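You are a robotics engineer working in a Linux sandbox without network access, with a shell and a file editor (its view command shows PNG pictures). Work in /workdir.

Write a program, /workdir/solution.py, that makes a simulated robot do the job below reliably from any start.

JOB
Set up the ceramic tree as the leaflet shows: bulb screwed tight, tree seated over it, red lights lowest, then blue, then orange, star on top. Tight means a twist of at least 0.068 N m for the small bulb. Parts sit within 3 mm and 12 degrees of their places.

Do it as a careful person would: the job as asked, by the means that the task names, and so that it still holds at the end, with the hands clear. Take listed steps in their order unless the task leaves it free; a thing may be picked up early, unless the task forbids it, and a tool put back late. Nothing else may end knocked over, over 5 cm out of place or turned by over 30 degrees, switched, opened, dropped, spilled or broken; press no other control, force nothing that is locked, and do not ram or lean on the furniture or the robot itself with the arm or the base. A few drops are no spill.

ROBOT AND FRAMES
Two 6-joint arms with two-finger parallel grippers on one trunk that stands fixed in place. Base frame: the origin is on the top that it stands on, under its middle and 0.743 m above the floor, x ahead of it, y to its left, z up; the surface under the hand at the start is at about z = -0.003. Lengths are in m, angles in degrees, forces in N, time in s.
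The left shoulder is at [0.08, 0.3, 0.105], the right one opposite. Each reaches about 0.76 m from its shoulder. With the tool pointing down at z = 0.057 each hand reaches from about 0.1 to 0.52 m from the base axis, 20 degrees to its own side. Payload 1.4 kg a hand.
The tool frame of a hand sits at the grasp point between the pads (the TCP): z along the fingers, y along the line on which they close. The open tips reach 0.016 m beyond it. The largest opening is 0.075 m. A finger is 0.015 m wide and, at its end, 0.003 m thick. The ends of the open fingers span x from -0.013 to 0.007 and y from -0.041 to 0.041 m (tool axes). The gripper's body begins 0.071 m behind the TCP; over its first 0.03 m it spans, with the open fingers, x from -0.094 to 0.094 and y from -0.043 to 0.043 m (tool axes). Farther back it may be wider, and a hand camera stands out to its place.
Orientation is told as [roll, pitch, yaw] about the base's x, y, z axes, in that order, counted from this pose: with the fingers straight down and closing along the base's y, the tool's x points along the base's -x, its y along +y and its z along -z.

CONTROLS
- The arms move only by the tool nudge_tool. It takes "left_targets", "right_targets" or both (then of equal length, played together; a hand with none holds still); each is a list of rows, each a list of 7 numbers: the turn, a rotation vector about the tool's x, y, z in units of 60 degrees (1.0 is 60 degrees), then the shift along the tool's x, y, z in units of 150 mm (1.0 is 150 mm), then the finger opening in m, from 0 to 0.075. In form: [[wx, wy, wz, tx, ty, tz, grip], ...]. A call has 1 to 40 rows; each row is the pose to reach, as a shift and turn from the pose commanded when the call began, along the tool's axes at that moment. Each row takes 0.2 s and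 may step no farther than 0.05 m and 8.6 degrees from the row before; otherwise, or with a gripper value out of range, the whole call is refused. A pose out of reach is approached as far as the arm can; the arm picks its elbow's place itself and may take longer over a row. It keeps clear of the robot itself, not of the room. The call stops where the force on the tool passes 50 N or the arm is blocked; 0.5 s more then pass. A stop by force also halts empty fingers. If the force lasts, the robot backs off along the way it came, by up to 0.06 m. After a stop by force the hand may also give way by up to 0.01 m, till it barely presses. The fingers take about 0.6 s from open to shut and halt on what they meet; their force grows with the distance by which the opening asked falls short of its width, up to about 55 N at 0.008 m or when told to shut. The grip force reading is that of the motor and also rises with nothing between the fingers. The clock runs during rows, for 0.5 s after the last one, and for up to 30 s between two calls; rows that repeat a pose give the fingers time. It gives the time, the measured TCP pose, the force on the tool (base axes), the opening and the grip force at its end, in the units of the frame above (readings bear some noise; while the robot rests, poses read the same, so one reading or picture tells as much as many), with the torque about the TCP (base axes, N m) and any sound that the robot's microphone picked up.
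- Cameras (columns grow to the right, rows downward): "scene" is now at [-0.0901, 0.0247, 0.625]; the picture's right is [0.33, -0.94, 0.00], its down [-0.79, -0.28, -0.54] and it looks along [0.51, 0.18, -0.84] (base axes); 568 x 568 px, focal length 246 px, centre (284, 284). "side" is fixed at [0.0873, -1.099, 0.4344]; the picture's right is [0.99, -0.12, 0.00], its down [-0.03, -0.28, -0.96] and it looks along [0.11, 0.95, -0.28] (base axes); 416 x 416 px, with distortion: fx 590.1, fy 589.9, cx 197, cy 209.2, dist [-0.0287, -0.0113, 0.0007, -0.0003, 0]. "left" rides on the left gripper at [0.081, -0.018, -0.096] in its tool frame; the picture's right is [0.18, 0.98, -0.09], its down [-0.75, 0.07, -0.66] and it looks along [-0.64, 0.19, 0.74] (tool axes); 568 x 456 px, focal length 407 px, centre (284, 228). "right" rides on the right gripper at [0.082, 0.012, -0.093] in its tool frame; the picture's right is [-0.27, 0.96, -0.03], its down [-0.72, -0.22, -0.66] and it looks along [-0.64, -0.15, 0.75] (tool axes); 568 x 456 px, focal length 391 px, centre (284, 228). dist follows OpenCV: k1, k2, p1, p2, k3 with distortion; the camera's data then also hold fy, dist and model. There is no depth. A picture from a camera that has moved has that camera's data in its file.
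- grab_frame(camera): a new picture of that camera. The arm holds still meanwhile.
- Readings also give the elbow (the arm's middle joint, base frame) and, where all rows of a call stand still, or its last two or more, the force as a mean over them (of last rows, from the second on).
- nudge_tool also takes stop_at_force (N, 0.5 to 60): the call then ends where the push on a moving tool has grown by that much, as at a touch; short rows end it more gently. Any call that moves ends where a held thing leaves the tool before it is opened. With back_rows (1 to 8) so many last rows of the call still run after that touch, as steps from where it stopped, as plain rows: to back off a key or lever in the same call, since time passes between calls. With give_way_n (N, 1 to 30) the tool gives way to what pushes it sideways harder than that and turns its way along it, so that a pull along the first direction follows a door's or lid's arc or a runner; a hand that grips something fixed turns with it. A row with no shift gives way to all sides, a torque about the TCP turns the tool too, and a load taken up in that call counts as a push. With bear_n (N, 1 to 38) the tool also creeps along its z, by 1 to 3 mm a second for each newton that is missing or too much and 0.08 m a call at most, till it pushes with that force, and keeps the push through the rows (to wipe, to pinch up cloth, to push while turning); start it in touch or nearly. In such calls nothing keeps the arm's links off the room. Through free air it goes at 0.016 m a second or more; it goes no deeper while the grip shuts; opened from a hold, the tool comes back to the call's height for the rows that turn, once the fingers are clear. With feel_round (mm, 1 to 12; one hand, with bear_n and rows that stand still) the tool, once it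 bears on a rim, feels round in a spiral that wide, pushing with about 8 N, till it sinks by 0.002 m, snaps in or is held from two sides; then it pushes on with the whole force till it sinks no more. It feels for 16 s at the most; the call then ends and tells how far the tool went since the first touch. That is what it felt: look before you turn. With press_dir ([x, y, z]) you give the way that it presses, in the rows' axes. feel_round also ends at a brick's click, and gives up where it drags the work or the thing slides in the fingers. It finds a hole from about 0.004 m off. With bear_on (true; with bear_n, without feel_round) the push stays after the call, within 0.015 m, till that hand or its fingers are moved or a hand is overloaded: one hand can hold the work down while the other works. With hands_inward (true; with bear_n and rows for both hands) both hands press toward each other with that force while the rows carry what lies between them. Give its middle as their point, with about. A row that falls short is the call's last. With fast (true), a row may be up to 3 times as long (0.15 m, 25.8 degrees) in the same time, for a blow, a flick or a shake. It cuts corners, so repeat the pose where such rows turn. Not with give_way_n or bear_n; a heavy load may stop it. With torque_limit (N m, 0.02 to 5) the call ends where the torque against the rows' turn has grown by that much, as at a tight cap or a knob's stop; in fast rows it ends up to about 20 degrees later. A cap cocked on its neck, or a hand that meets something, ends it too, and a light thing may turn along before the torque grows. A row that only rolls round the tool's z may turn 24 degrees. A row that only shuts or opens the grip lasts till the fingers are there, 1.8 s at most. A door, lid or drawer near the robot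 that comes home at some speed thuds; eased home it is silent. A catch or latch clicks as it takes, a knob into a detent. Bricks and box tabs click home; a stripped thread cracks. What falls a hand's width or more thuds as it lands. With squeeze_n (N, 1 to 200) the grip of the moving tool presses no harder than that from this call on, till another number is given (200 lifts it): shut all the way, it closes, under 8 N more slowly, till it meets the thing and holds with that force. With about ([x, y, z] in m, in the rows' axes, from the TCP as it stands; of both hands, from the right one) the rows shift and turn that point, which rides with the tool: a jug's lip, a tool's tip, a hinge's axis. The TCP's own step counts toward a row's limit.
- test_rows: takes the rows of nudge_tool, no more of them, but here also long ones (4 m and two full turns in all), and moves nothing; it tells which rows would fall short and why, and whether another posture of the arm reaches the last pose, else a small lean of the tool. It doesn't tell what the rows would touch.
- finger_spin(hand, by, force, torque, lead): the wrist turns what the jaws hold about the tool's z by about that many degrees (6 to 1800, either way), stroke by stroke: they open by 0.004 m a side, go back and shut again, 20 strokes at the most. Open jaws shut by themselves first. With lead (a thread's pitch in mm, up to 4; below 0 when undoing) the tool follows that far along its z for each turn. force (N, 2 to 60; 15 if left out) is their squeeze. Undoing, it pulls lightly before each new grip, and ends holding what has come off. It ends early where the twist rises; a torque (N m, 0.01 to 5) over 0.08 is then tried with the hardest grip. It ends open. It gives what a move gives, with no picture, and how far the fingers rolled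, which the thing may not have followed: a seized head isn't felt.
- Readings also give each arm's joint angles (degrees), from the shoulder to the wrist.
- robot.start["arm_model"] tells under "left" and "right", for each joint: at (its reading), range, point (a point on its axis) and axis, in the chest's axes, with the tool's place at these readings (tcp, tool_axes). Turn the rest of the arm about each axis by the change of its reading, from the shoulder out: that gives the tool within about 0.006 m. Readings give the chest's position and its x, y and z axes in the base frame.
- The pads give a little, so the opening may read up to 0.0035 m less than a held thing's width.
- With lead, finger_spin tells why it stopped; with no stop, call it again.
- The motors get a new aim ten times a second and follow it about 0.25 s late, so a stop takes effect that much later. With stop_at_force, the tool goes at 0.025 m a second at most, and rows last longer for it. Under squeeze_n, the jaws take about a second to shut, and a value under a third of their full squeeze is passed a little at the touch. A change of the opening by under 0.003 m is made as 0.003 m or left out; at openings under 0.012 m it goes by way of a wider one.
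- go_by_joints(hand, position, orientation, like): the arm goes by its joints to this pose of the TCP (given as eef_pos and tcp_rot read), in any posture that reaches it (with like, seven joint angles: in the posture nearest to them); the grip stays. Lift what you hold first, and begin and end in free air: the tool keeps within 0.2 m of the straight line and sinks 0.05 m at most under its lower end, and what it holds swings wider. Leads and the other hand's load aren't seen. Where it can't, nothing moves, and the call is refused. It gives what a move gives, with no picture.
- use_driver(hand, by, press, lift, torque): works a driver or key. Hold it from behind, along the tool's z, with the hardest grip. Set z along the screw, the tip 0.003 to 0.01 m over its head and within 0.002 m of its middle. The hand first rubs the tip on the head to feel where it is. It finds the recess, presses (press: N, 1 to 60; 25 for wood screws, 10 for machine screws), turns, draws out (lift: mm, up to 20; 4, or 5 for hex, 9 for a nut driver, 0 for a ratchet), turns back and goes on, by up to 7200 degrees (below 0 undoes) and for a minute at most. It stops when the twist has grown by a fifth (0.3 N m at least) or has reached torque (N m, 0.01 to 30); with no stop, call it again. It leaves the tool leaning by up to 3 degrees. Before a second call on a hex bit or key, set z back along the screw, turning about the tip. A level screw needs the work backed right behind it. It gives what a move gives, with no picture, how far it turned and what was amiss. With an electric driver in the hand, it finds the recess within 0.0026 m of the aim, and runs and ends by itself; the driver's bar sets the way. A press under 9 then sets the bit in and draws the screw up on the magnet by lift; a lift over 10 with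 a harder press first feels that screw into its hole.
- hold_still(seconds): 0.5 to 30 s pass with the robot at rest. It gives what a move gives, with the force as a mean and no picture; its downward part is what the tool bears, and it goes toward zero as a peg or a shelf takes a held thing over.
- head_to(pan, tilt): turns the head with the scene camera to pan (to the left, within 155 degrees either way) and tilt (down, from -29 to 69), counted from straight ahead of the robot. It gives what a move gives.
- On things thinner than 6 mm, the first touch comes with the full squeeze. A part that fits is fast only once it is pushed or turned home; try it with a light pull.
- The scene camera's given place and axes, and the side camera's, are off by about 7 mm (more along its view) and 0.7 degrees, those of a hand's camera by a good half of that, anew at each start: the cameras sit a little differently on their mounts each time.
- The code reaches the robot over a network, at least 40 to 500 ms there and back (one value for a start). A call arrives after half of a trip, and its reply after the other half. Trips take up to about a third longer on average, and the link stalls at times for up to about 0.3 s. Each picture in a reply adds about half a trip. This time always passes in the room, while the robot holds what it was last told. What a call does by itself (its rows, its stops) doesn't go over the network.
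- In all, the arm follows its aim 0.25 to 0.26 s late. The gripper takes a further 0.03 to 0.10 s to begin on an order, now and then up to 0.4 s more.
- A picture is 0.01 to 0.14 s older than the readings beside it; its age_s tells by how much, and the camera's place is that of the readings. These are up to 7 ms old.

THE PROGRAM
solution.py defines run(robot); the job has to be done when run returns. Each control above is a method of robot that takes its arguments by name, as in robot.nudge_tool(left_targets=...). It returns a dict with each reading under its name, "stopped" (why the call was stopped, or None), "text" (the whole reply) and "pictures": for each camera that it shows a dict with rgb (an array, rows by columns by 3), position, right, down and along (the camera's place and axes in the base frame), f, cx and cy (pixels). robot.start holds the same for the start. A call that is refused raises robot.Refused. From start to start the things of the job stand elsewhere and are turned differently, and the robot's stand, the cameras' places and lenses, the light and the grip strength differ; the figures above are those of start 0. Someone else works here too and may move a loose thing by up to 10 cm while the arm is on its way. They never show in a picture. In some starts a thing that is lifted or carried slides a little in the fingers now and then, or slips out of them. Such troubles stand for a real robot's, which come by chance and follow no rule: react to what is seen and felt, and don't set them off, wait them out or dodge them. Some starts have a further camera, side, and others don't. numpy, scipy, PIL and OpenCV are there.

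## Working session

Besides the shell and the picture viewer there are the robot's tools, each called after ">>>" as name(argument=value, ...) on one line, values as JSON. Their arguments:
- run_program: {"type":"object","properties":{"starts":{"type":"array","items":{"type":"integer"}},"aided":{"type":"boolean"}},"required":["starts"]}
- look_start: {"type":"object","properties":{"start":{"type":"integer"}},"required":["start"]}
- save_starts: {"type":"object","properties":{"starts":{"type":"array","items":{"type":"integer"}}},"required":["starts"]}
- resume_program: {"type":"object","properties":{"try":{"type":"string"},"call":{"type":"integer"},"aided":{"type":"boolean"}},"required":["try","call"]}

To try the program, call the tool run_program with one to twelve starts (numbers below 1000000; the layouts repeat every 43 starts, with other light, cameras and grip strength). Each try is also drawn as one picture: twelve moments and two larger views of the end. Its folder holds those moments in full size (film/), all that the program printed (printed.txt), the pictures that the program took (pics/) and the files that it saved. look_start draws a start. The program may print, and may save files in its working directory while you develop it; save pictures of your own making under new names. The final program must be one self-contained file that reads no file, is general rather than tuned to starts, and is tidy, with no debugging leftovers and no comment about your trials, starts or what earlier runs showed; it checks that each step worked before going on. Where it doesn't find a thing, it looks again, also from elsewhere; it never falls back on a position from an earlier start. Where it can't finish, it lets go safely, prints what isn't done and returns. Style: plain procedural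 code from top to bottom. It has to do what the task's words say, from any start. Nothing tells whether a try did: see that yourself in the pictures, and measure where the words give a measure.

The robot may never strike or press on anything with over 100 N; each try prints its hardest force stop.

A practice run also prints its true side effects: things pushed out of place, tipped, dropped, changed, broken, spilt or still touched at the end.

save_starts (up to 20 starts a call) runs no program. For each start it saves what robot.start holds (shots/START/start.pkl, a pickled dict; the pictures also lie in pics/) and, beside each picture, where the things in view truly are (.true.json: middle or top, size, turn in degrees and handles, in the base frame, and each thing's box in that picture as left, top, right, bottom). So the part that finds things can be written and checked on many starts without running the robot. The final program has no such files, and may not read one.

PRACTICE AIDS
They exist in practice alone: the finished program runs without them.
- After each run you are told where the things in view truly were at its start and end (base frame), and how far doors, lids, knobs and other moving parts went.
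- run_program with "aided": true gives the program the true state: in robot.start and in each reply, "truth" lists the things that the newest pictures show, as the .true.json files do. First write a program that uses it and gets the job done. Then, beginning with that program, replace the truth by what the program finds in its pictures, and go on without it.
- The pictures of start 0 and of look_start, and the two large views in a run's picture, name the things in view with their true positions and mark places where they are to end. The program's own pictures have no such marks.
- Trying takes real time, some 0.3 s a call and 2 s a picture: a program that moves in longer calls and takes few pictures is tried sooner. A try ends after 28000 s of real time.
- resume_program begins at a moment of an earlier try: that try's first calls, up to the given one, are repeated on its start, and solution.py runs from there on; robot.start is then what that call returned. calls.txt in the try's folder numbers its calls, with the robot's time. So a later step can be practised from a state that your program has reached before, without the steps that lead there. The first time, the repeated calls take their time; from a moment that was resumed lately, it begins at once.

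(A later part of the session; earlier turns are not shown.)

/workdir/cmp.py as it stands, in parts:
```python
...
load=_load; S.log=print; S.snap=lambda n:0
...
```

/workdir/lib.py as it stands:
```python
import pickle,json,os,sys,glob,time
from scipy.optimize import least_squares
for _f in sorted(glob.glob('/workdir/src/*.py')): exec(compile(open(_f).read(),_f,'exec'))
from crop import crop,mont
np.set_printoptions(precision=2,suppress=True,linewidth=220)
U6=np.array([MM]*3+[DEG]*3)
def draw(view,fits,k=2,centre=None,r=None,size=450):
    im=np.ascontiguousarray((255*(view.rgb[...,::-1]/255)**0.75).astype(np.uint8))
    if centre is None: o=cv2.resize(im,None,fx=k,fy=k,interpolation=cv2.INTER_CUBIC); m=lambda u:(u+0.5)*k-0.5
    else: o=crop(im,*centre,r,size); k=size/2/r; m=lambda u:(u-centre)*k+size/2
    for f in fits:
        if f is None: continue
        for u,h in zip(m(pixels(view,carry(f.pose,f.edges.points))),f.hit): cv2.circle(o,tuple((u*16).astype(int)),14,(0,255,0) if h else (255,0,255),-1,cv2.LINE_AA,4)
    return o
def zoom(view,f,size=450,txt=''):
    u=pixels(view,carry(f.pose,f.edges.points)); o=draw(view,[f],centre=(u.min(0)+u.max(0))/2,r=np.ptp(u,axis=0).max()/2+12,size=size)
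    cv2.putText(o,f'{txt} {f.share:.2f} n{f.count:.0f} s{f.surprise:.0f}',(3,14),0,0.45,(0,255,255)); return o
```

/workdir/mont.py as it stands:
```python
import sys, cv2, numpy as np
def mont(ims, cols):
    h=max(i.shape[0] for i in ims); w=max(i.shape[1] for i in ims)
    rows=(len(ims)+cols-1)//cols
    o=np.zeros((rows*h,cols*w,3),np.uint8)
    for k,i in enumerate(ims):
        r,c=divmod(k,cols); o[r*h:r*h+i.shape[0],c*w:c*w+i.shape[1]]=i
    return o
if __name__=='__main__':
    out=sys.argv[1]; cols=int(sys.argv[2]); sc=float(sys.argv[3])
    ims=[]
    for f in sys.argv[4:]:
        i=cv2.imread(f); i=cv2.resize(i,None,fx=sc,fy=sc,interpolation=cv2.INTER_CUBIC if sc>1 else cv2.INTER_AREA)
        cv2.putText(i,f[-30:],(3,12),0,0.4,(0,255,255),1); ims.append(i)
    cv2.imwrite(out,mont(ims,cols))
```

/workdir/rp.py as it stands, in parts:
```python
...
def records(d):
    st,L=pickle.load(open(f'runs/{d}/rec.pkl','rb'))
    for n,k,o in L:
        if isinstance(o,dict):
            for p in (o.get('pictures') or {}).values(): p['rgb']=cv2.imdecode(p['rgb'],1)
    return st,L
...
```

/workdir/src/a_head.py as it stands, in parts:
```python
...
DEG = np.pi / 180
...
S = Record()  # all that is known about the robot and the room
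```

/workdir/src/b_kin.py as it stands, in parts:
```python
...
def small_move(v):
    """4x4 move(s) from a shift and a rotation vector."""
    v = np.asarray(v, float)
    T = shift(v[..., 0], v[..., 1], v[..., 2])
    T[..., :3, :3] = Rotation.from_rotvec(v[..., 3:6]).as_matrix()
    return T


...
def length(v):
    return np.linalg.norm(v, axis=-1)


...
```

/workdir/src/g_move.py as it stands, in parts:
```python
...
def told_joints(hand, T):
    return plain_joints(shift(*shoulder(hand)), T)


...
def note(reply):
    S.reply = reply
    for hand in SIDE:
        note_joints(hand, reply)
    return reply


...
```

```bash
cd /workdir && cat src/h_room.py src/j_find.py; cat rp.py cmp.py
```

```text
# ---------------------------------------------------------------- finding the big things with the head camera

GRID = np.stack(np.meshgrid(np.arange(0.02, 0.85, 0.006), np.arange(-0.7, 0.75, 0.006), [0.0], indexing="ij"), -1)[:, :, 0]
CARD = turn(1, 28 * DEG)  # the leaflet leans back from its lower edge
LEAFLET = [part(carry(CARD, oblong(210, 148.5, 0, 8)[:, [2, 0, 1]] + (0, 0, 151)), "white", reverse=0.6, solid=False)]


def on_table(mm, degrees):
    """The doubt about a thing that stands flat."""
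    return doubt_of(np.array([mm, mm, 0.1]), np.array([0.05, 0.05, degrees]))


def disc(radius):
    return cv2.getStructuringElement(cv2.MORPH_ELLIPSE, (2 * int(radius) + 1,) * 2)


def from_above(view, image, height):
    """A picture laid out over GRID at a height above the table."""
    points = carry(inv(view.pose), GRID + UP * (table_height() + height))
    return sample(image.astype(np.float32), pixels(view, points))


def at_height(view, uv, height):
    """The points that pixels show, if they lie at this height above the table."""
    eye, ray = view.pose[:3, 3], rays(view, uv) @ view.pose[:3, :3].T
    return eye + ray * (table_height() + height - eye[2]) / np.minimum(ray[..., 2:], -0.05)


def best_places(score, count):
    tops = np.argwhere(score >= ndimage.maximum_filter(score, 15))
    return [GRID[i, j] for i, j in sorted(tops, key=lambda at: -score[tuple(at)])[:count]]


def blob_score(view, colour, height, inner, outer):
    """How much a disc about each place stands out, on all sides, from what is round it."""
    image = cv2.GaussianBlur(from_above(view, view.log @ STANDS_OUT[colour], height), (0, 0), 1)
    score = 0
    for a in np.arange(16) * np.pi / 8:
        within, beyond = (ndimage.shift(image, np.array([np.cos(a), np.sin(a)]) * r / 0.006, order=0, mode="nearest")
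                          for r in (inner, outer))
        score = score + (within - beyond) / (np.abs(within - beyond) + 0.12)
    return score * (1 - from_above(view, covered(view, hiders(view)), height))


def best_fit(view, parts, anchors, doubt, thing=None):
    """Of several poses on the table, the one from which the shape fits the picture best: (fit, pose)."""
    others = hiders(view, thing)
    fits = [fit_shape(view, parts, as_seen(view, shift(0, 0, table_height()) @ T), doubt, others) for T in anchors]
    fit = max(filter(None, fits), key=lambda f: f.count * f.share ** 2, default=None)
    if fit is None:
        return None, None
    T = view.pose @ scaled(fit.pose, size())
    return fit, shift(*at_height(view, pixels(view, fit.pose[:3, 3]), 0)[:2], 0) @ turn(2, heading(T[:, 0]))


def table_colour(view):
    near = (length(GRID - (0.25, 0, 0)) < 0.3) & (from_above(view, covered(view, hiders(view)), 0) == 0)
    return np.median(from_above(view, view.log, 0)[near], axis=0)


def tree_guesses(view):
    """Places and turns at which bright spots lie like the tree's cups round something dark or green."""
    free = 1 - covered(view, hiders(view))
    spots = cv2.morphologyEx(view.log @ np.float32(STANDS_OUT["white"]), cv2.MORPH_TOPHAT, disc(5))
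    spots = np.clip(cv2.dilate(cv2.GaussianBlur(spots, (0, 0), 1), disc(1)), 0, 0.6) * free
    green = np.clip((view.log - table_colour(view)) @ STANDS_OUT["green"], 0, 0.5) * free
    body = sum(cv2.GaussianBlur(from_above(view, green, z), (0, 0), 3) for z in (0.02, 0.06, 0.1))
    if S.leaflet is not None:
        body *= from_above(view, covered(view, [(LEAFLET, inv(view.pose) @ S.leaflet, 0)]), 0) == 0
    scores = np.zeros((12,) + body.shape)
    for cups in CUPS.values():
        level = from_above(view, spots, cups[0][2] * MM * size())
        for k, score in enumerate(scores):
            for cup in carry(turn(2, k * 7.5 * DEG), cups) * MM * size():
                score += ndimage.shift(level, -cup[:2] / 0.006, order=0) * body
    return [shift(*at) @ turn(2, yaw * DEG) for at in best_places(scores.max(0), 5) for yaw in range(0, 90, 15)]


def find_big(view, kind):
    """Looks for the base, the board or the tree all over the table."""
    if kind == "base":
        guesses = [shift(*at) for at in best_places(blob_score(view, "white", 0.012, 0.045, 0.078), 6)]
    elif kind == "board":
        guesses = [shift(*at) @ turn(2, yaw * DEG) for yaw in range(0, 360, 18)
                   for at in best_places(blob_score(view, "wood", 0.012, 0.065, 0.145), 2)]
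    else:
        guesses = tree_guesses(view)
    fit, T = best_fit(view, SHAPES[kind], guesses, on_table(16, 7) + doubt_of(np.array([0, 0, 12]), 0.5))
    S.fits.append((kind, fit))  # DEV
    if fit is not None and fit.share > (0.45 if kind == "tree" else 0.55):
        thing = new_thing(kind, None, T, on_table(15, 5))
        track(view, thing)
        thing.sure = False


def find_leaflet(view):
    """The pose of the middle of the leaflet's lower edge, or None."""
    ink = cv2.morphologyEx(view.log.mean(-1), cv2.MORPH_BLACKHAT, disc(4)) > 0.3
    ink = ink & (cv2.dilate(covered(view, hiders(view)), disc(4)) == 0)
    guesses = []
    for at in best_places(ndimage.gaussian_filter(from_above(view, ink, 0.15), 12, mode="constant"), 2):
        places = GRID[length(GRID - at + 0.07 * unit(at)) < 0.26]
        for yaw in np.arange(-60, 61, 3) * DEG:
            T = shift(0, 0, table_height()) @ turn(2, yaw)
            edges = outline(view, LEAFLET, inv(view.pose) @ shift(*places.mean(0)) @ T, spacing=14)
            if len(edges.points) > 8:
                uv = pixels(view, carry(inv(view.pose), carry(T, edges.points)[:, None] + places))
                score = edge_strength(view, edges, uv, 2.5).mean(0)
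                guesses.append((score.max(), shift(*places[score.argmax()]) @ turn(2, yaw)))
    guesses = [T for _, T in sorted(guesses, key=lambda guess: -guess[0])[:8]]
    parts = [part(LEAFLET[0].corners / MM / size(), "white", reverse=0.6, solid=False)]
    fit, T = best_fit(view, parts, guesses, on_table(12, 2) + doubt_of(np.array([0, 0, 8]), 1))
    S.fits.append(("leaflet", fit))  # DEV
    return shift(0, 0, table_height()) @ T if fit is not None and fit.share > 0.45 else None


def find_bottles(view):
    """The feet of other things that stand on the table."""
    shapes = hiders(view)
    if S.leaflet is not None:
        shapes.append((LEAFLET, inv(view.pose) @ S.leaflet, 0))
    known = cv2.dilate(covered(view, shapes), disc(2))
    off = cv2.GaussianBlur(view.log, (0, 0), 1) - table_colour(view)
    light = off.mean(-1)
    foreign = np.maximum(length(off - light[..., None]) / (0.09 + 0.07 * np.abs(light)), light / 0.35)
    foreign = np.clip(np.maximum(foreign, -light / 0.85) * 2 - 1.3, 0, 1) * (1 - known)
    feet = GRID.reshape(-1, 1, 3) + UP * table_height()
    away = unit((feet - view.pose[:3, 3]) * (1, 1, 0))
    across, column = np.cross(UP, away), feet + UP * np.linspace(0.01, 0.11, 6)[:, None]

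    def at(image, points):
        return sample(image.astype(np.float32), np.swapaxes(pixels(view, carry(inv(view.pose), points)), 0, 1)
                      .reshape(-1, GRID.shape[1], 2)).reshape(-1, *GRID.shape[:2], *image.shape[2:])

    def side(radius):
        step = length(at(view.log, column + across * (radius - 0.005)) - at(view.log, column + across * (radius + 0.005)))
        return np.minimum(step / 0.35, 1).mean(0)

    sides = np.max([np.sqrt(side(r) * side(-r)) for r in (0.02, 0.026, 0.032, 0.038, 0.045)], axis=0)
    body = np.mean([at(foreign, column + across * r).mean(0) for r in (-0.012, 0, 0.012)], axis=0)
    before = at(foreign, feet - away * np.array([0.045, 0.06, 0.075])[:, None]).mean(0)
    score = sides * body * (1 - before) * (length(GRID) > 0.25)
    for hand in SIDE:
        score *= length((GRID - shoulder(hand))[..., :2]) > 0.15
    if S.leaflet is not None:
        score *= carry(inv(S.leaflet), GRID)[..., 0] < 0.22
    bottles = []
    for foot in best_places(score, 6):
        near = [length((foot - other) * (1, 1, 0)) < 0.07 for other in bottles]
        if score[length(GRID - foot) < 1e-6][0] > 0.42 and not any(near):
            bottles.append(foot + UP * table_height())
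    S.dbg = score  # DEV
    return bottles


# ---------------------------------------------------------------- finding things with the hands' cameras

def best_guess(views, thing, guesses):
    """Gives the thing the guess (carrier, pose, doubt) that the views bear out best; tells how each view went."""
    before, best = (S.x, S.P), None
    for guess in guesses:
        S.x, S.P = before[0].copy(), before[1].copy()
        set_pose(thing, *guess)
        score, verdicts = 0.0, []
        for view in views:
            verdicts.append(track(view, thing))
            if verdicts[-1] is not None:
                score += thing.fit.count * (thing.fit.share - 0.5) - 0.3 * min(thing.fit.surprise, 30)
            if not verdicts[0]:
                break
        if best is None or (bool(verdicts[0]), score) > best[0]:
            best = (bool(verdicts[0]), score), verdicts, S.x, S.P, thing.on, thing.anchor
    _, verdicts, S.x, S.P, thing.on, thing.anchor = best
    return verdicts


def hue_of(rgb):
    """0 for red, 60 for yellow, -120 for blue."""
    return np.arctan2(3 ** 0.5 * (rgb[1] - rgb[2]), 2 * rgb[0] - rgb[1] - rgb[2]) / DEG


HUES = {"red": (-30, 10), "orange": (10, 32), "star": (30, 65), "blue": (-165, -95), "bulb": (-180, 180)}


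def spots_of(view, kind):
    """The pixels of each patch that may be a thing of this kind that isn't known yet."""
    image = cv2.GaussianBlur(view.log @ np.float32(STANDS_OUT[SHAPES[kind][-1].colour]), (0, 0), 1.5)
    rise = cv2.morphologyEx(image, cv2.MORPH_TOPHAT, np.ones((45, 45) if kind in LIGHTS else (75, 75)))
    shapes = [shape for shape in hiders(view) if shape[0] is not SHAPES["board"]
              and (kind == "bulb" or shape[0] is not SHAPES["base"] and shape[0] is not SHAPES["tree"])]
    if S.leaflet is not None:
        shapes.append((LEAFLET, inv(view.pose) @ S.leaflet, 0))
    rise *= 1 - cv2.dilate(covered(view, shapes), disc(3))
    spots = []
    for level in (0.6, 0.35, 0.2):
        labels, count = ndimage.label(cv2.morphologyEx(np.uint8(rise > level), cv2.MORPH_OPEN, disc(3)))
        for label in range(1, count + 1):
            inside = labels == label
            cloud = np.argwhere(inside)[:, ::-1]
            distance = length(at_height(view, cloud.mean(0), 0.02) - view.pose[:3, 3])
            area = len(cloud) * (distance / view.f / MM) ** 2 / (1 if kind in LIGHTS else 3)
            hue = hue_of(np.median(view.rgb[inside], axis=0))
            if (55 < area < 560 and distance < 0.45 and HUES[kind][0] < hue < HUES[kind][1]
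                    and all(length(cloud.mean(0) - other.mean(0)) > 6 for other in spots)):
                spots.append(cloud)
    return spots


def over_board(point, margin=0.0):
    boards = all_of("board")
    return bool(boards) and (np.abs(point_of(inv(pose_of(boards[0])), point))[:2] < BOARD[:2] * MM * size() + margin).all()


def guesses_for(view, kind, cloud):
    """The ways in which a thing may stand or lie, so as to show as this patch."""
    s, middle, poses = size() * MM, shift(0, 0, MIDDLE[kind] * MM), []
    for on_board in (True, False):
        at = at_height(view, cloud.mean(0), (MIDDLE[kind] + 4 * on_board) * s)
        if over_board(at, -0.006) == on_board:
            doubt = doubt_of(np.array([4, 4, 0.6]), np.array([9 - 6 * on_board] * 2 + [10 if kind == "star" else 1]), middle)
            poses += [(shift(*at) @ turn(2, yaw * DEG), doubt) for yaw in range(0, 180, 20 if kind == "star" else 180)]
        flat = at_height(view, cloud, (GIRTH[kind] + BOARD[2] * on_board) * s)
        if over_board(flat.mean(0), -0.006) == on_board:
            along = heading(np.linalg.eigh(np.cov(flat.T))[1][:, -1])
            doubt = doubt_of(np.array([4, 0.5, 5]), np.array([4, 18, 1]), middle)
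            poses += [(shift(*flat.mean(0)) @ turn(2, along + yaw * DEG) @ turn(0, np.pi / 2), doubt)
                      for yaw in range(90, 450, 24 if kind == "star" else 60)]
    return [(None, shift(0, 0, -table_height()) @ T @ shift(0, 0, -MIDDLE[kind] * s), doubt) for T, doubt in poses]


WANTED = {"star": 1, **dict.fromkeys(LIGHTS, 4), "bulb": 1}


def missing():
    return [kind for kind, count in WANTED.items() if len(all_of(kind)) < count]


def leaning_guesses(view, kind, cloud, others):
    """The ways in which a thing may lean, at the place where this patch and one in another view meet."""
    eye, ray = view.pose[:3, 3], view.pose[:3, :3] @ rays(view, cloud.mean(0))
    meetings = []
    for other in others:
        for patch in other.spots.get(kind, []):
            both = np.c_[ray, -other.pose[:3, :3] @ rays(other, patch.mean(0))]
            far = np.linalg.lstsq(both, other.pose[:3, 3] - eye, rcond=None)[0]
            meetings.append((length(eye + both @ far - other.pose[:3, 3]), *(eye + ray * far[0] - UP * table_height())))
    miss, x, y, z = min(meetings, default=(1, 0, 0, 0))
    if miss > 3 * MM or not 0 < z < 0.27:
        return []
    doubt = doubt_of(3, np.array([18, 18, 1]), shift(0, 0, MIDDLE[kind] * MM))
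    return [(None, shift(x, y, z) @ turn(2, yaw * DEG) @ turn(1, tilt * DEG) @ shift(0, 0, -MIDDLE[kind] * MM * size()), doubt)
            for tilt, step in [(0, 360), (35, 60), (75, 45), (115, 45), (160, 120)] for yaw in range(0, 360, step)]


def find_small(view, earlier):
    """Adds the lights, bulb and star that a view shows together with at least one of the earlier ones."""
    view.spots = {}
    for kind in missing():
        view.spots[kind] = spots_of(view, kind)
        for cloud in view.spots[kind]:
            at = at_height(view, cloud.mean(0), 0.015)
            others = [other for other in earlier[::-1]
                      if in_picture(other, pixels(other, point_of(inv(other.pose), at)), -40)][:5]
            known = [pixels(view, (as_seen(view, pose_of(thing)) @ middle_of(thing))[:3, 3]) for thing in all_of(kind)]
            if not others or kind not in missing() or any(length(cloud - uv).min() < 3 for uv in known):
                continue
            for guesses in filter(None, [guesses_for(view, kind, cloud), leaning_guesses(view, kind, cloud, others)]):
                thing = new_thing(kind, *guesses[0])
                verdicts = best_guess([view] + others, thing, guesses)
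                if verdicts[0] and verdicts.count(True) >= max(2, 2 * verdicts.count(False)):
                    S.log("found", kind, thing.number, verdicts, round(hue_of(np.median(view.rgb[cloud[:, 1], cloud[:, 0]], axis=0))))  # DEV
                    if over_board(spot_on(thing, (0, 0, MIDDLE[kind]))):
                        ride_on(thing, the("board"))
                    break
                forget(thing)


def survey(middle, radius, enough, most):
    """Looks over a part of the table from all sides, till enough() or for so many views."""
    points = GRID[::5, ::5][length(GRID[::5, ::5] - middle * (1, 1, 0)) < radius] + UP * (table_height() + 0.008)
    points += [UP * 0.018 * over_board(point, 0.002) for point in points]
    views, earlier = [], []
    try:
        while len(views) < most and not enough():
            view = keep_view(go_and_look(points, (0.19, 0.28), earlier))
            find_small(view, views)
            views.append(view)
    finally:
        S.spare_slots += [view.slot for view in views]


def marks_of(thing):
    """Points all over a thing, for choosing views of it."""
    if thing.kind == "board":
        points = np.r_[oblong(*BOARD, 2), HOLES]
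    elif thing.kind == "tree":
        points = sum(CUPS.values(), [(0, 0, 187), (0, 0, 165)])
    elif thing.kind == "base":
        points = lathe([(61, 8), (25, 38), (8, 43)], count=6)
    else:
        points = lathe([(3, 0), (GIRTH[thing.kind], MIDDLE[thing.kind]), (3, 1.65 * MIDDLE[thing.kind])], count=4)
    return carry(pose_of(thing), np.array(points) * MM * size())


def settle(thing):
    """Looks at the base, board or tree from close by, till two views agree on how it is turned."""
    period, step = {"base": (90, 10), "board": (360, 90), "tree": (90, 90)}[thing.kind]
    earlier, last = [], None
    for _ in range(6):
        thing.sure = False
        view = go_and_look(marks_of(thing), (0.18, 0.26), earlier, target=thing, steep=(35, 75), gap=0.035)
        T = shift(*pose_of(thing)[:2, 3], 0) @ turn(2, heading(pose_of(thing)[:, 0]))
        guesses = [(None, T @ turn(2, yaw * DEG), on_table(8, 5)) for yaw in range(0, period, step)]
        if best_guess([view], thing, guesses)[0]:
            thing.sure, thing.misses, yaw = True, 0, heading(pose_of(thing)[:, 0])
            S.log("settle", thing.kind, view.camera, round(yaw / DEG))  # DEV
            if last is not None and abs(wrap(yaw - last, min(period, 180) * DEG)) < 5 * DEG:
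                return
            last = yaw
    forget(thing)


def find_landmarks():
    """Finds whichever of base, board and tree aren't known, and what else stands on the table."""
    for pan in (None, 0, 30, -30):
        if not all(all_of(kind) for kind in LANDMARKS):
            for hand in SIDE:
                park(hand)
            if pan is not None:
                note(S.robot.head_to(pan=pan, tilt=55))
            view = take_picture("scene")
            if S.leaflet is None:
                S.leaflet = find_leaflet(view)
            for kind in LANDMARKS[::-1]:
                if not all_of(kind):
                    find_big(view, kind)
            S.bottles = find_bottles(view)
            for thing in all_of(*LANDMARKS):
                if not thing.sure:
                    settle(thing)

# replay a recorded try through the current code (replies in order, whatever was asked)
from cmp import *
def records(d):
    st,L=pickle.load(open(f'runs/{d}/rec.pkl','rb'))
    for n,k,o in L:
        if isinstance(o,dict):
            for p in (o.get('pictures') or {}).values(): p['rgb']=cv2.imdecode(p['rgb'],1)
    return st,L
def pics(d): return [next(iter(o['pictures'].values())) for n,k,o in records(d)[1] if isinstance(o,dict) and o.get('pictures')]
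def gam(p): return np.ascontiguousarray((255*(p['rgb'][...,::-1]/255)**0.75).astype(np.uint8))
class Done(Exception): pass
class Replay:
    class Refused(Exception): pass
    def __init__(s,d,skip=0): s.start,s.L=records(d); s.i=skip
    def __getattr__(s,n):
        def f(**k):
            if s.i>=len(s.L): raise Done()
            if n!='grab_frame' and s.L[s.i][0]=='grab_frame': return s.last
            while n=='grab_frame' and s.L[s.i][0]!=n:
                s.last=note(s.L[s.i][2]); s.i+=1
                if s.i>=len(s.L): raise Done()
            o=s.L[s.i][2]; s.i+=1
            if isinstance(o,str): raise s.Refused(o)
            if n!='grab_frame': s.last=o
            return o
        return f
def walk(d,skip=0):
    """yields the hand before each picture, with the joints noted"""
    R=Replay(d,skip); S.robot=R; k=0
    while R.i<len(R.L):
        n,a,o=R.L[R.i]
        if n=='grab_frame':
            k+=1; i=R.i; yield k,a['camera']; R.i=i+1
        else:
            R.i+=1
            if isinstance(o,dict) and 'left_eef_pos' in o: note(o)
# compare the last snapshot of each run with the true start places (rigid alignment)
from lib import *
exec(open('dev_rec.py').read().split('_take=take_picture')[0])
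load=_load; S.log=print; S.snap=lambda n:0
CZ={'star':30.8,'bulb':26.6,'tree':93.5,'base':21.5,'board':7.6}
def truth_of(n):
    tr={}
    for f in glob.glob(f'shots/{n%43}/pics/*.true.json'):
        for t in json.load(open(f))['things']: tr[tuple(t['centre'])]=t
    return list(tr.values())
if __name__=='__main__':
  for d in sorted(glob.glob(f'runs/{sys.argv[1]}*')):
    sn=sorted(glob.glob(d+'/snap*'))
    if not sn: print(d,'no snap'); continue
    _load(sn[0]); tr=truth_of(int(d.split('start')[1])); C=np.array([t['centre'] for t in tr])
    P=np.array([spot_on(t,(0,0,CZ.get(t.kind,19.4))) for t in S.things]); j=length(P[None]-C[:,None]).argmin(1); ok=length(P[j]-C)<0.025
    r=least_squares(lambda v:(carry(small_move(v),P[j[ok]])-C[ok]).ravel()/MM,np.zeros(6),loss='soft_l1'); e=length(carry(small_move(r.x),P[j])-C)/MM
    s=[t['size'][2]/.187 for t in tr if t['name']=='ceramic tree']
    print(d[5:],'missing',missing(),'tilt',r.x[3:5]/DEG,'s',(size()/np.array(s)).round(3),'err',e.round().astype(int).tolist(),'bottles',len(S.bottles))
```

```bash
cd /workdir && R=runs/014_start4; python mont.py view/a.png 3 0.75 $R/v065.jpg $R/v069.jpg $R/v071.jpg $R/v077.jpg $R/v078.jpg $R/v084.jpg; ls $R | head -30
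```

```text
calls.txt
film
film.png
log.txt
pics
printed.txt
rec.pkl
snap_0041.pkl
snap_0075.pkl
snap_0197.pkl
snap_0237.pkl
snap_0271.pkl
snap_0309.pkl
snap_0334.pkl
snap_0358.pkl
snap_0382.pkl
solution.py
v001.jpg
v002.jpg
v003.jpg
v004.jpg
v005.jpg
v006.jpg
v007.jpg
v008.jpg
v009.jpg
v010.jpg
v011.jpg
v012.jpg
v013.jpg
```

View /workdir/view/a.png

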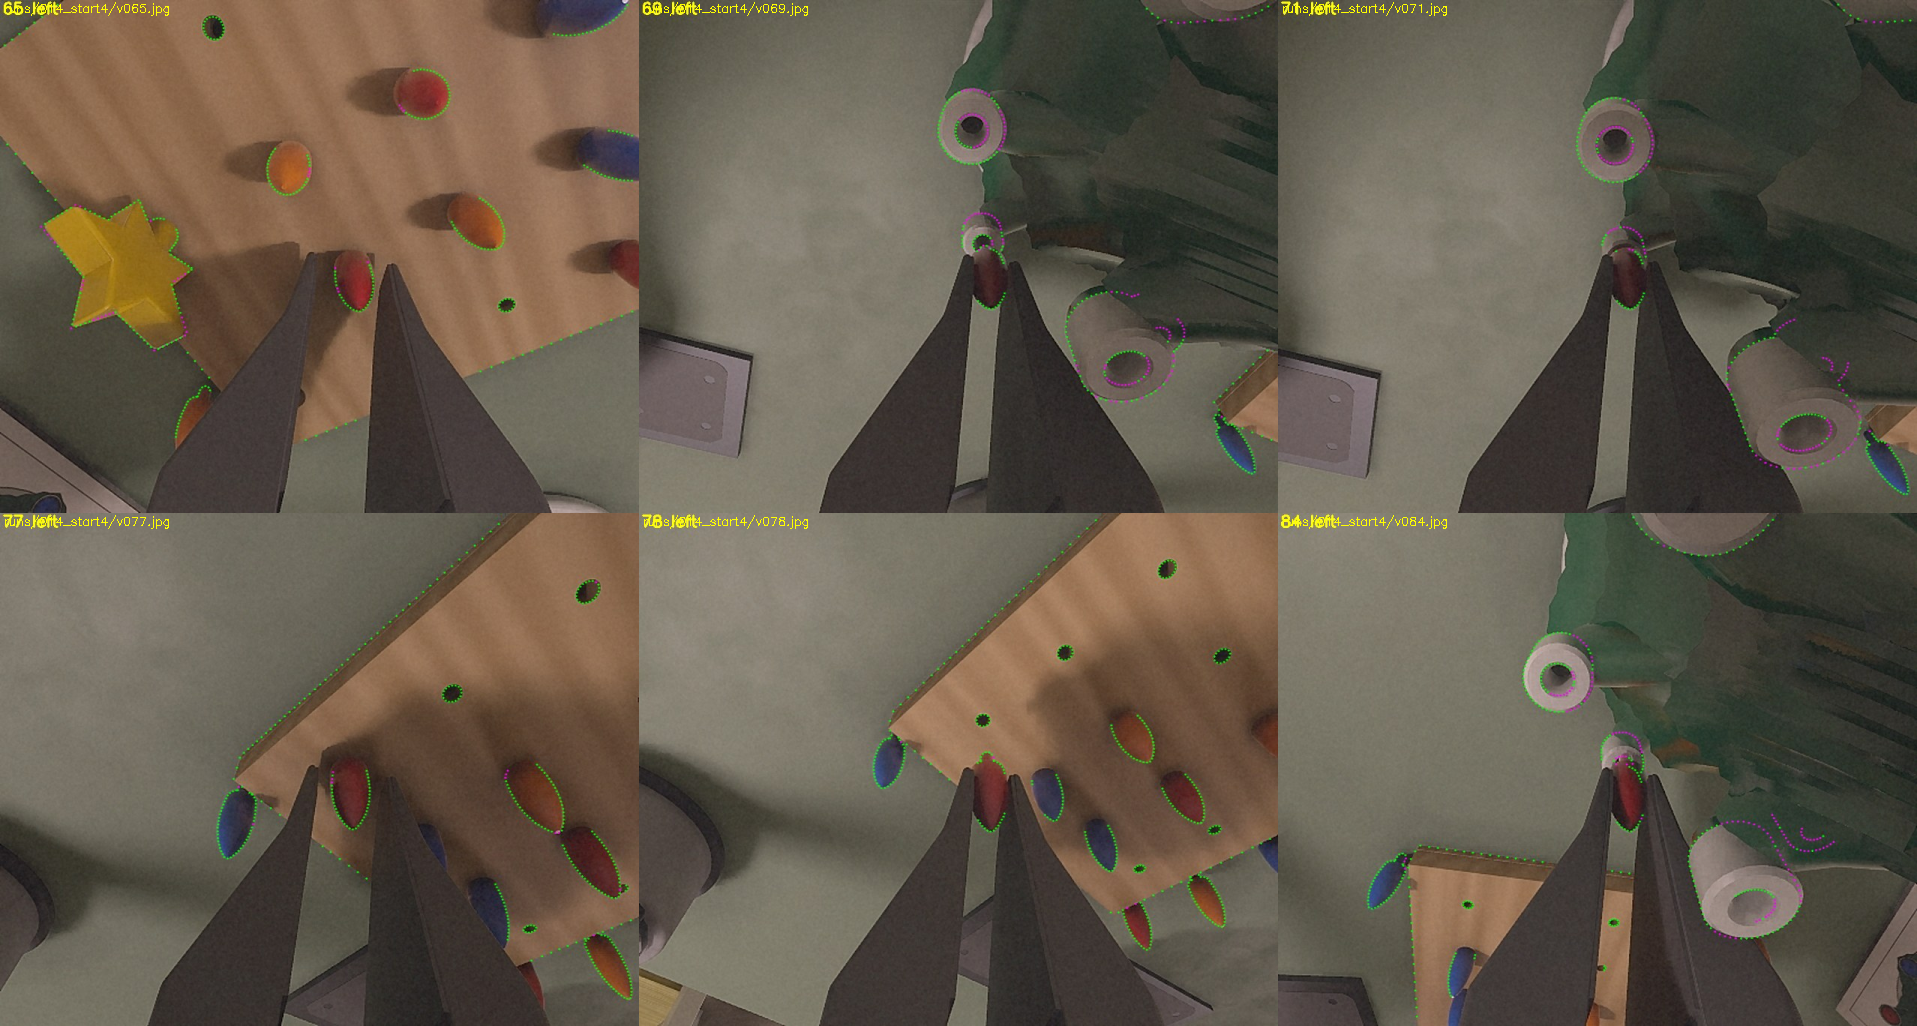

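```bash
cd /workdir && cat > t.py <<'E'
from rp import *
st,L=records('014_start4')
k=0
for n,a,o in L:
    if isinstance(o,dict) and o.get('pictures'):
        k+=1
        if k in (65,69,71,73,77,78,80,81,83,84):
            print(k)
            for t in o['truth']:
                if 'tree' in t['name'] or 'base' in t['name'] or length(np.array(t['centre'])-o['left_eef_pos'])<0.045 if 'left_eef_pos' in o else True: print('   ',t)
            if k==65: print(o.keys()); break
E
python t.py
```

```text
65
    {'name': 'tree base', 'centre': [0.29, 0.067, 0.017], 'size': [0.117, 0.117, 0.041], 'yaw': 16.0, 'tilt': 0, 'foot_top_z': [-0.004, 0.037]}
    {'name': 'ceramic tree', 'centre': [0.29, 0.066, 0.114], 'size': [0.124, 0.124, 0.177], 'yaw': 106.0, 'tilt': 0, 'foot_top_z': [0.025, 0.202]}
    {'name': 'peg light', 'centre': [0.184, -0.1, 0.02], 'size': [0.012, 0.012, 0.037], 'yaw': 83.0, 'tilt': 0, 'foot_top_z': [0.001, 0.038]}
    {'name': 'peg light', 'centre': [0.214, -0.184, 0.02], 'size': [0.012, 0.012, 0.037], 'yaw': 83.0, 'tilt': 0, 'foot_top_z': [0.001, 0.038]}
    {'name': 'peg light', 'centre': [0.259, -0.149, 0.02], 'size': [0.012, 0.012, 0.037], 'yaw': 83.0, 'tilt': 0, 'foot_top_z': [0.001, 0.038]}
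    {'name': 'peg light', 'centre': [0.145, -0.248, 0.015], 'size': [0.012, 0.012, 0.037], 'yaw': 61.0, 'tilt': 0, 'foot_top_z': [-0.004, 0.033]}
    {'name': 'peg light', 'centre': [0.179, -0.139, 0.02], 'size': [0.012, 0.012, 0.037], 'yaw': 83.0, 'tilt': 0, 'foot_top_z': [0.001, 0.038]}
    {'name': 'peg light', 'centre': [0.221, -0.26, 0.015], 'size': [0.012, 0.012, 0.037], 'yaw': 18.0, 'tilt': 0, 'foot_top_z': [-0.004, 0.033]}
    {'name': 'peg light', 'centre': [0.147, -0.081, 0.015], 'size': [0.012, 0.012, 0.037], 'yaw': -132.0, 'tilt': 0, 'foot_top_z': [-0.004, 0.033]}
    {'name': 'peg light', 'centre': [0.174, -0.179, 0.02], 'size': [0.012, 0.012, 0.037], 'yaw': 83.0, 'tilt': 0, 'foot_top_z': [0.001, 0.038]}
    {'name': 'peg light', 'centre': [0.181, -0.259, 0.015], 'size': [0.012, 0.012, 0.037], 'yaw': 113.0, 'tilt': 0, 'foot_top_z': [-0.004, 0.033]}
    {'name': 'peg light', 'centre': [0.219, -0.144, 0.02], 'size': [0.012, 0.012, 0.037], 'yaw': 83.0, 'tilt': 0, 'foot_top_z': [0.001, 0.038]}
    {'name': 'peg light', 'centre': [0.348, -0.129, 0.015], 'size': [0.012, 0.012, 0.037], 'yaw': -175.0, 'tilt': 0, 'foot_top_z': [-0.004, 0.033]}
    {'name': 'peg light', 'centre': [0.254, -0.189, 0.02], 'size': [0.012, 0.012, 0.037], 'yaw': 83.0, 'tilt': 0, 'foot_top_z': [0.001, 0.038]}
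    {'name': 'star', 'centre': [0.302, -0.194, 0.031], 'size': [0.044, 0.011, 0.059], 'yaw': -97.0, 'tilt': 0, 'foot_top_z': [0.001, 0.06]}
    {'name': 'small bulb', 'centre': [0.29, 0.067, 0.051], 'size': [0.021, 0.021, 0.051], 'yaw': -88.0, 'tilt': 0, 'foot_top_z': [0.025, 0.077]}
dict_keys(['stopped', 'text', 'taken', 'truth', 'pictures'])
```

```bash
cd /workdir && python - <<'E'
import cv2,numpy as np
ims=[]
for n in (69,70,71,72,73,78,79,80,81,82,83,84):
    im=cv2.imread(f'runs/014_start4/v{n:03d}.jpg')[260:440,390:540]; im=cv2.resize(im,None,fx=2,fy=2,interpolation=cv2.INTER_CUBIC); cv2.putText(im,str(n),(3,18),0,.7,(0,255,255),2); ims.append(im)
cv2.imwrite('view/a.png',np.vstack([np.hstack(ims[:6]),np.hstack(ims[6:])]))
E
```

```text
(no output)
```

View /workdir/view/a.png

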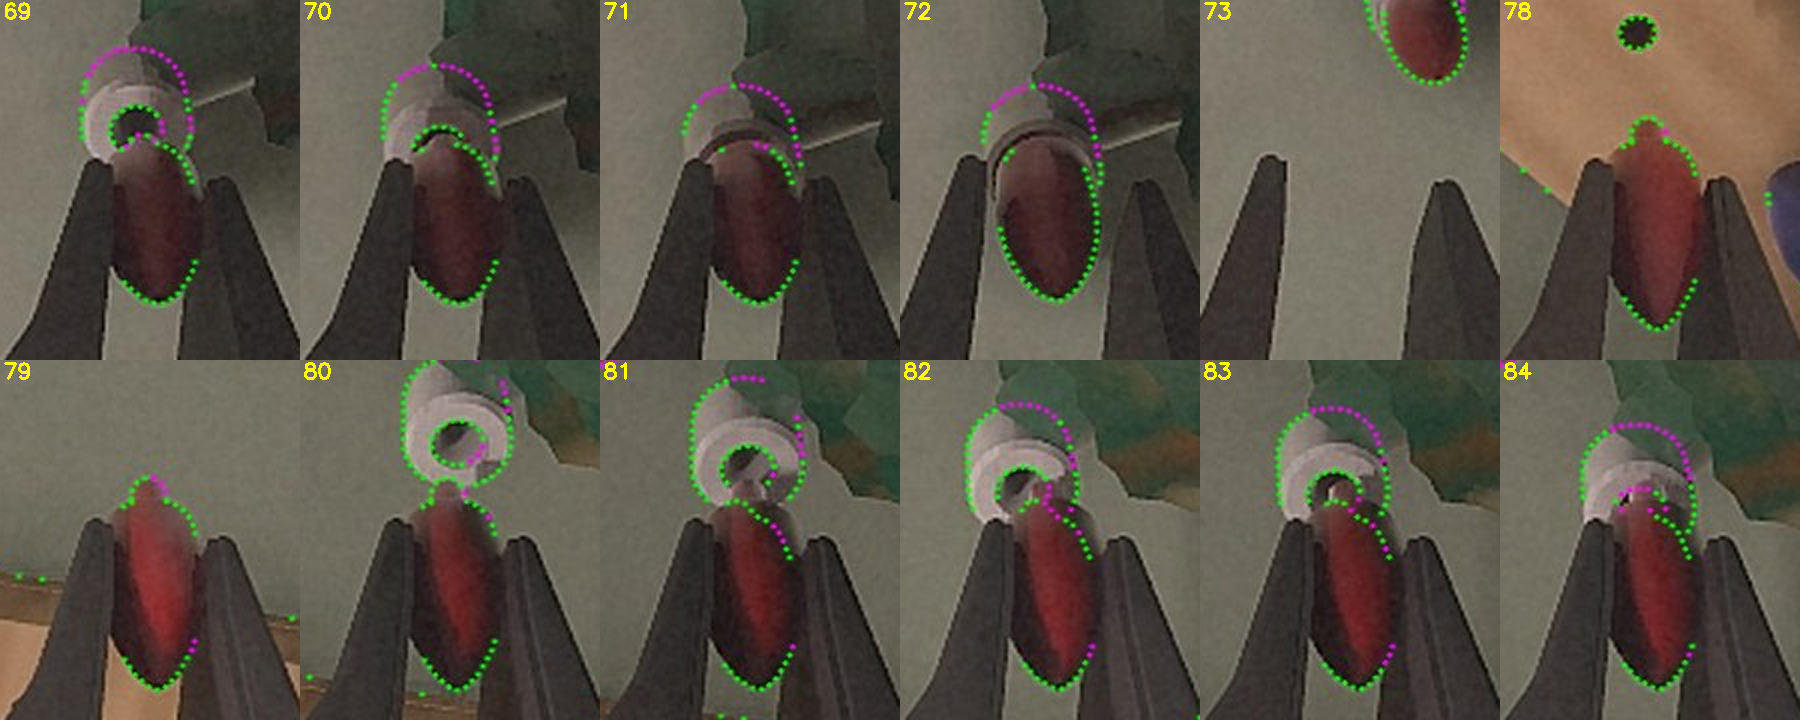

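```bash
cd /workdir && cat > t.py <<'E'
from rp import *
st,L=records('014_start13')
load('runs/014_start13/snap_0341.pkl')
aim=S.arm['left'].aim
for i,(n,a,o) in enumerate(L):
    if i<341 or i>376: continue
    if n=='nudge_tool' and 'left_targets' in a:
        r=np.array(a['left_targets'][-1]); aim=aim@small_move(np.r_[r[3:6]*.15,r[:3]*60*DEG]); note(o)
        q=S.arm['left'].joints
        print(i+1,len(a['left_targets']),q/DEG,(told_joints('left',aim)-q)/DEG,o['left_force'],o['left_eef_pos'])
    elif n=='grab_frame': print(i+1,'pic',[(t['centre'],t['yaw'],t['tilt']) for t in o['truth'] if 'tree' in t['name']])
    else: print(i+1,n)
E
python t.py; R=runs/014_start13; python mont.py view/a.png 3 0.75 $R/v087.jpg $R/v089.jpg $R/v091.jpg $R/v093.jpg $R/v023.jpg $R/v027.jpg
```

```text
342 1 [-29.32  30.01  69.28  85.67  -0.77 -87.5 ] [ 0.01  0.82 -0.77  0.38 -0.34  0.13] [-2.5, 2.2, -1.7] [0.3716, 0.0771, 0.1135]
343 13 [-10.02 -30.3  111.98  62.97  -8.89  -7.88] [-0.21 -0.44  0.93 -0.88 -0.68  0.25] [0.4, -1.0, 1.9] [0.2835, 0.2806, 0.2074]
344 pic [([0.368, 0.067, 0.014], -175.0, 0), ([0.278, 0.275, 0.084], 92.0, 0), ([0.604, 0.182, 0.126], -96.0, 0)]
345 8 [-10.09 -32.6  120.36  57.17  -8.81  -7.91] [-0.82 -0.37  0.37 -0.24 -0.93 -1.27] [1.2, -0.3, 1.2] [0.2821, 0.2803, 0.1761]
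346 pic [([0.368, 0.067, 0.014], -175.0, 0), ([0.278, 0.275, 0.084], 92.0, 0), ([0.604, 0.182, 0.126], -96.0, 0)]
347 2 [-10.27 -33.31 123.7   55.5   -8.83  -8.37] [-0.72 -0.27  0.31 -0.8  -0.72 -1.14] [1.3, 0.2, 1.6] [0.2785, 0.28, 0.1614]
348 2 [-10.34 -33.7  123.71  54.72  -8.78  -8.42] [-0.8  -0.11  0.24 -0.57 -0.63 -0.87] [1.3, 0.6, 2.2] [0.281, 0.2789, 0.1641]
349 pic [([0.368, 0.067, 0.014], -175.0, 0), ([0.278, 0.275, 0.084], 92.0, 0), ([0.604, 0.182, 0.126], -96.0, 0)]
350 3 [-10.26 -33.6  125.08  53.89  -8.82  -9.12] [-0.71 -0.19  0.81 -0.96 -0.47 -1.12] [0.3, 0.2, 1.0] [0.2805, 0.279, 0.1569]
351 3 [-10.39 -33.56 125.11  53.79  -8.82  -8.39] [-0.82  0.63  0.62 -0.67 -0.37  0.25] [-0.4, 1.0, 1.2] [0.2808, 0.279, 0.1567]
352 3 [-10.4  -33.2  125.11  53.83  -8.8   -8.72] [-0.65  0.61  0.49 -0.58 -0.32 -1.  ] [0.2, 0.6, 1.4] [0.2808, 0.2786, 0.1554]
353 pic [([0.368, 0.067, 0.014], -175.0, 0), ([0.278, 0.275, 0.084], 92.0, 0), ([0.604, 0.182, 0.126], -96.0, 0)]
354 1 [-10.39 -33.02 125.1   53.85  -8.8   -8.72] [-0.65  0.43  0.51 -0.6  -0.32 -1.  ] [-0.2, 1.8, 1.5] [0.2809, 0.2786, 0.1549]
355 20 [ -9.74 -27.29 108.5   70.83  -8.48  -8.19] [-0.22 -0.17 -3.29 -2.14 -0.49  0.06] [-1.8, 0.8, -9.8] [0.2658, 0.2832, 0.2045]
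356 1 [ -9.73 -27.27 108.52  71.11  -8.47  -8.2 ] [-0.22 -0.19 -3.31 -2.42 -0.5   0.07] [-0.9, -0.3, -9.6] [0.2647, 0.2834, 0.2039]
357 2 [ -9.69 -26.9  108.42  71.5   -8.39  -8.2 ] [-0.22 -0.52 -2.54 -2.32 -0.48  0.06] [-0.6, 0.2, -8.9] [0.264, 0.2835, 0.2027]
358 pic [([0.368, 0.067, 0.014], -175.0, 0), ([0.252, 0.28, 0.13], 92.0, 6), ([0.604, 0.182, 0.126], -96.0, 0)]
359 13 [-40.19  20.97  53.91  90.72 -25.99 -36.42] [-0.64 -0.18 -4.16 -4.81 -1.52 -1.98] [-3.5, 4.8, -10.5] [0.3664, 0.1058, 0.237]
360 pic [([0.373, 0.061, 0.014], -175.0, 0), ([0.346, 0.107, 0.159], 93.0, 11), ([0.604, 0.182, 0.126], -96.0, 0)]
361 12 [-42.4   20.42  54.5   90.39 -28.29 -38.99] [-1.08 -2.26 -3.35 -6.34 -1.04 -2.37] [-0.3, 2.7, -7.8] [0.362, 0.098, 0.2395]
362 pic [([0.375, 0.054, 0.014], -175.0, 0), ([0.344, 0.099, 0.161], 94.0, 10), ([0.604, 0.182, 0.126], -96.0, 0)]
363 5 [-42.81  20.39  54.51  89.73 -28.39 -39.91] [-0.85 -3.28 -2.69 -7.5  -0.73 -1.85] [-0.6, 2.1, -7.3] [0.3626, 0.0936, 0.2399]
364 5 [-43.23  18.18  54.85  84.85 -27.38 -41.09] [-0.51 -2.5  -2.49 -3.02 -1.59 -0.81] [-0.4, -0.4, -7.7] [0.3695, 0.0788, 0.2546]
365 4 [-43.32  17.96  57.62  82.76 -27.61 -40.38] [-0.31 -1.77 -0.64 -2.4  -1.98  0.37] [2.7, -2.6, -1.8] [0.3713, 0.0776, 0.2449]
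366 pic [([0.378, 0.048, 0.014], -175.0, 0), ([0.359, 0.067, 0.168], 95.0, 2), ([0.604, 0.182, 0.126], -96.0, 0)]
367 3 [-43.32  18.12  57.28  82.86 -27.57 -40.4 ] [-0.26 -1.58 -2.74 -2.77 -2.81  0.31] [-2.6, 1.4, -10.1] [0.3719, 0.077, 0.2454]
368 2 [-43.3   18.1   57.22  82.81 -27.58 -40.4 ] [-0.22 -1.25 -2.94 -2.67 -3.55  0.25] [-1.2, 1.5, -9.7] [0.3721, 0.077, 0.2458]
369 3 [-43.3   18.11  57.21  82.81 -27.62 -40.  ] [-0.18 -1.01 -2.9  -2.75 -3.41  0.28] [-1.8, 2.2, -9.8] [0.3722, 0.0773, 0.2459]
370 pic [([0.378, 0.048, 0.014], -175.0, 0), ([0.359, 0.068, 0.168], 94.0, 2), ([0.604, 0.182, 0.126], -96.0, 0)]
371 2 [-43.32  18.18  57.01  82.93 -27.79 -40.  ] [-0.12 -0.88 -2.72 -2.89 -3.2   0.23] [-2.3, 3.1, -11.1] [0.3724, 0.0775, 0.2465]
372 2 [-43.25  18.17  57.05  82.87 -27.79 -40.02] [-0.16 -0.69 -2.85 -2.77 -3.32  0.2 ] [-1.4, 1.2, -8.8] [0.3728, 0.0777, 0.2465]
373 2 [-43.23  18.2   56.99  82.91 -27.79 -40.01] [-0.16 -0.58 -2.79 -2.81 -3.26  0.15] [-3.1, 1.7, -9.3] [0.3729, 0.0779, 0.2465]
374 pic [([0.378, 0.048, 0.014], -175.0, 0), ([0.36, 0.068, 0.169], 94.0, 2), ([0.604, 0.182, 0.126], -96.0, 0)]
375 9 [-43.3   21.1   51.59  88.29 -27.99 -39.9 ] [-0.02 -0.16 -3.63 -0.7  -2.41  0.04] [-1.5, 3.1, -11.0] [0.3697, 0.0811, 0.2492]
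376 2 [-43.23  21.12  51.69  88.38 -27.98 -39.91] [-0.1  -0.16 -3.01 -0.66 -1.93  0.04] [-2.1, 1.5, -8.7] [0.3696, 0.0818, 0.2485]
377 4 [-39.9   19.35  51.91  85.46 -25.21 -37.21] [-0.27 -2.19 -3.84 -2.4  -1.22  0.1 ] [1.7, -2.5, -6.6] [0.3825, 0.0913, 0.2591]
```

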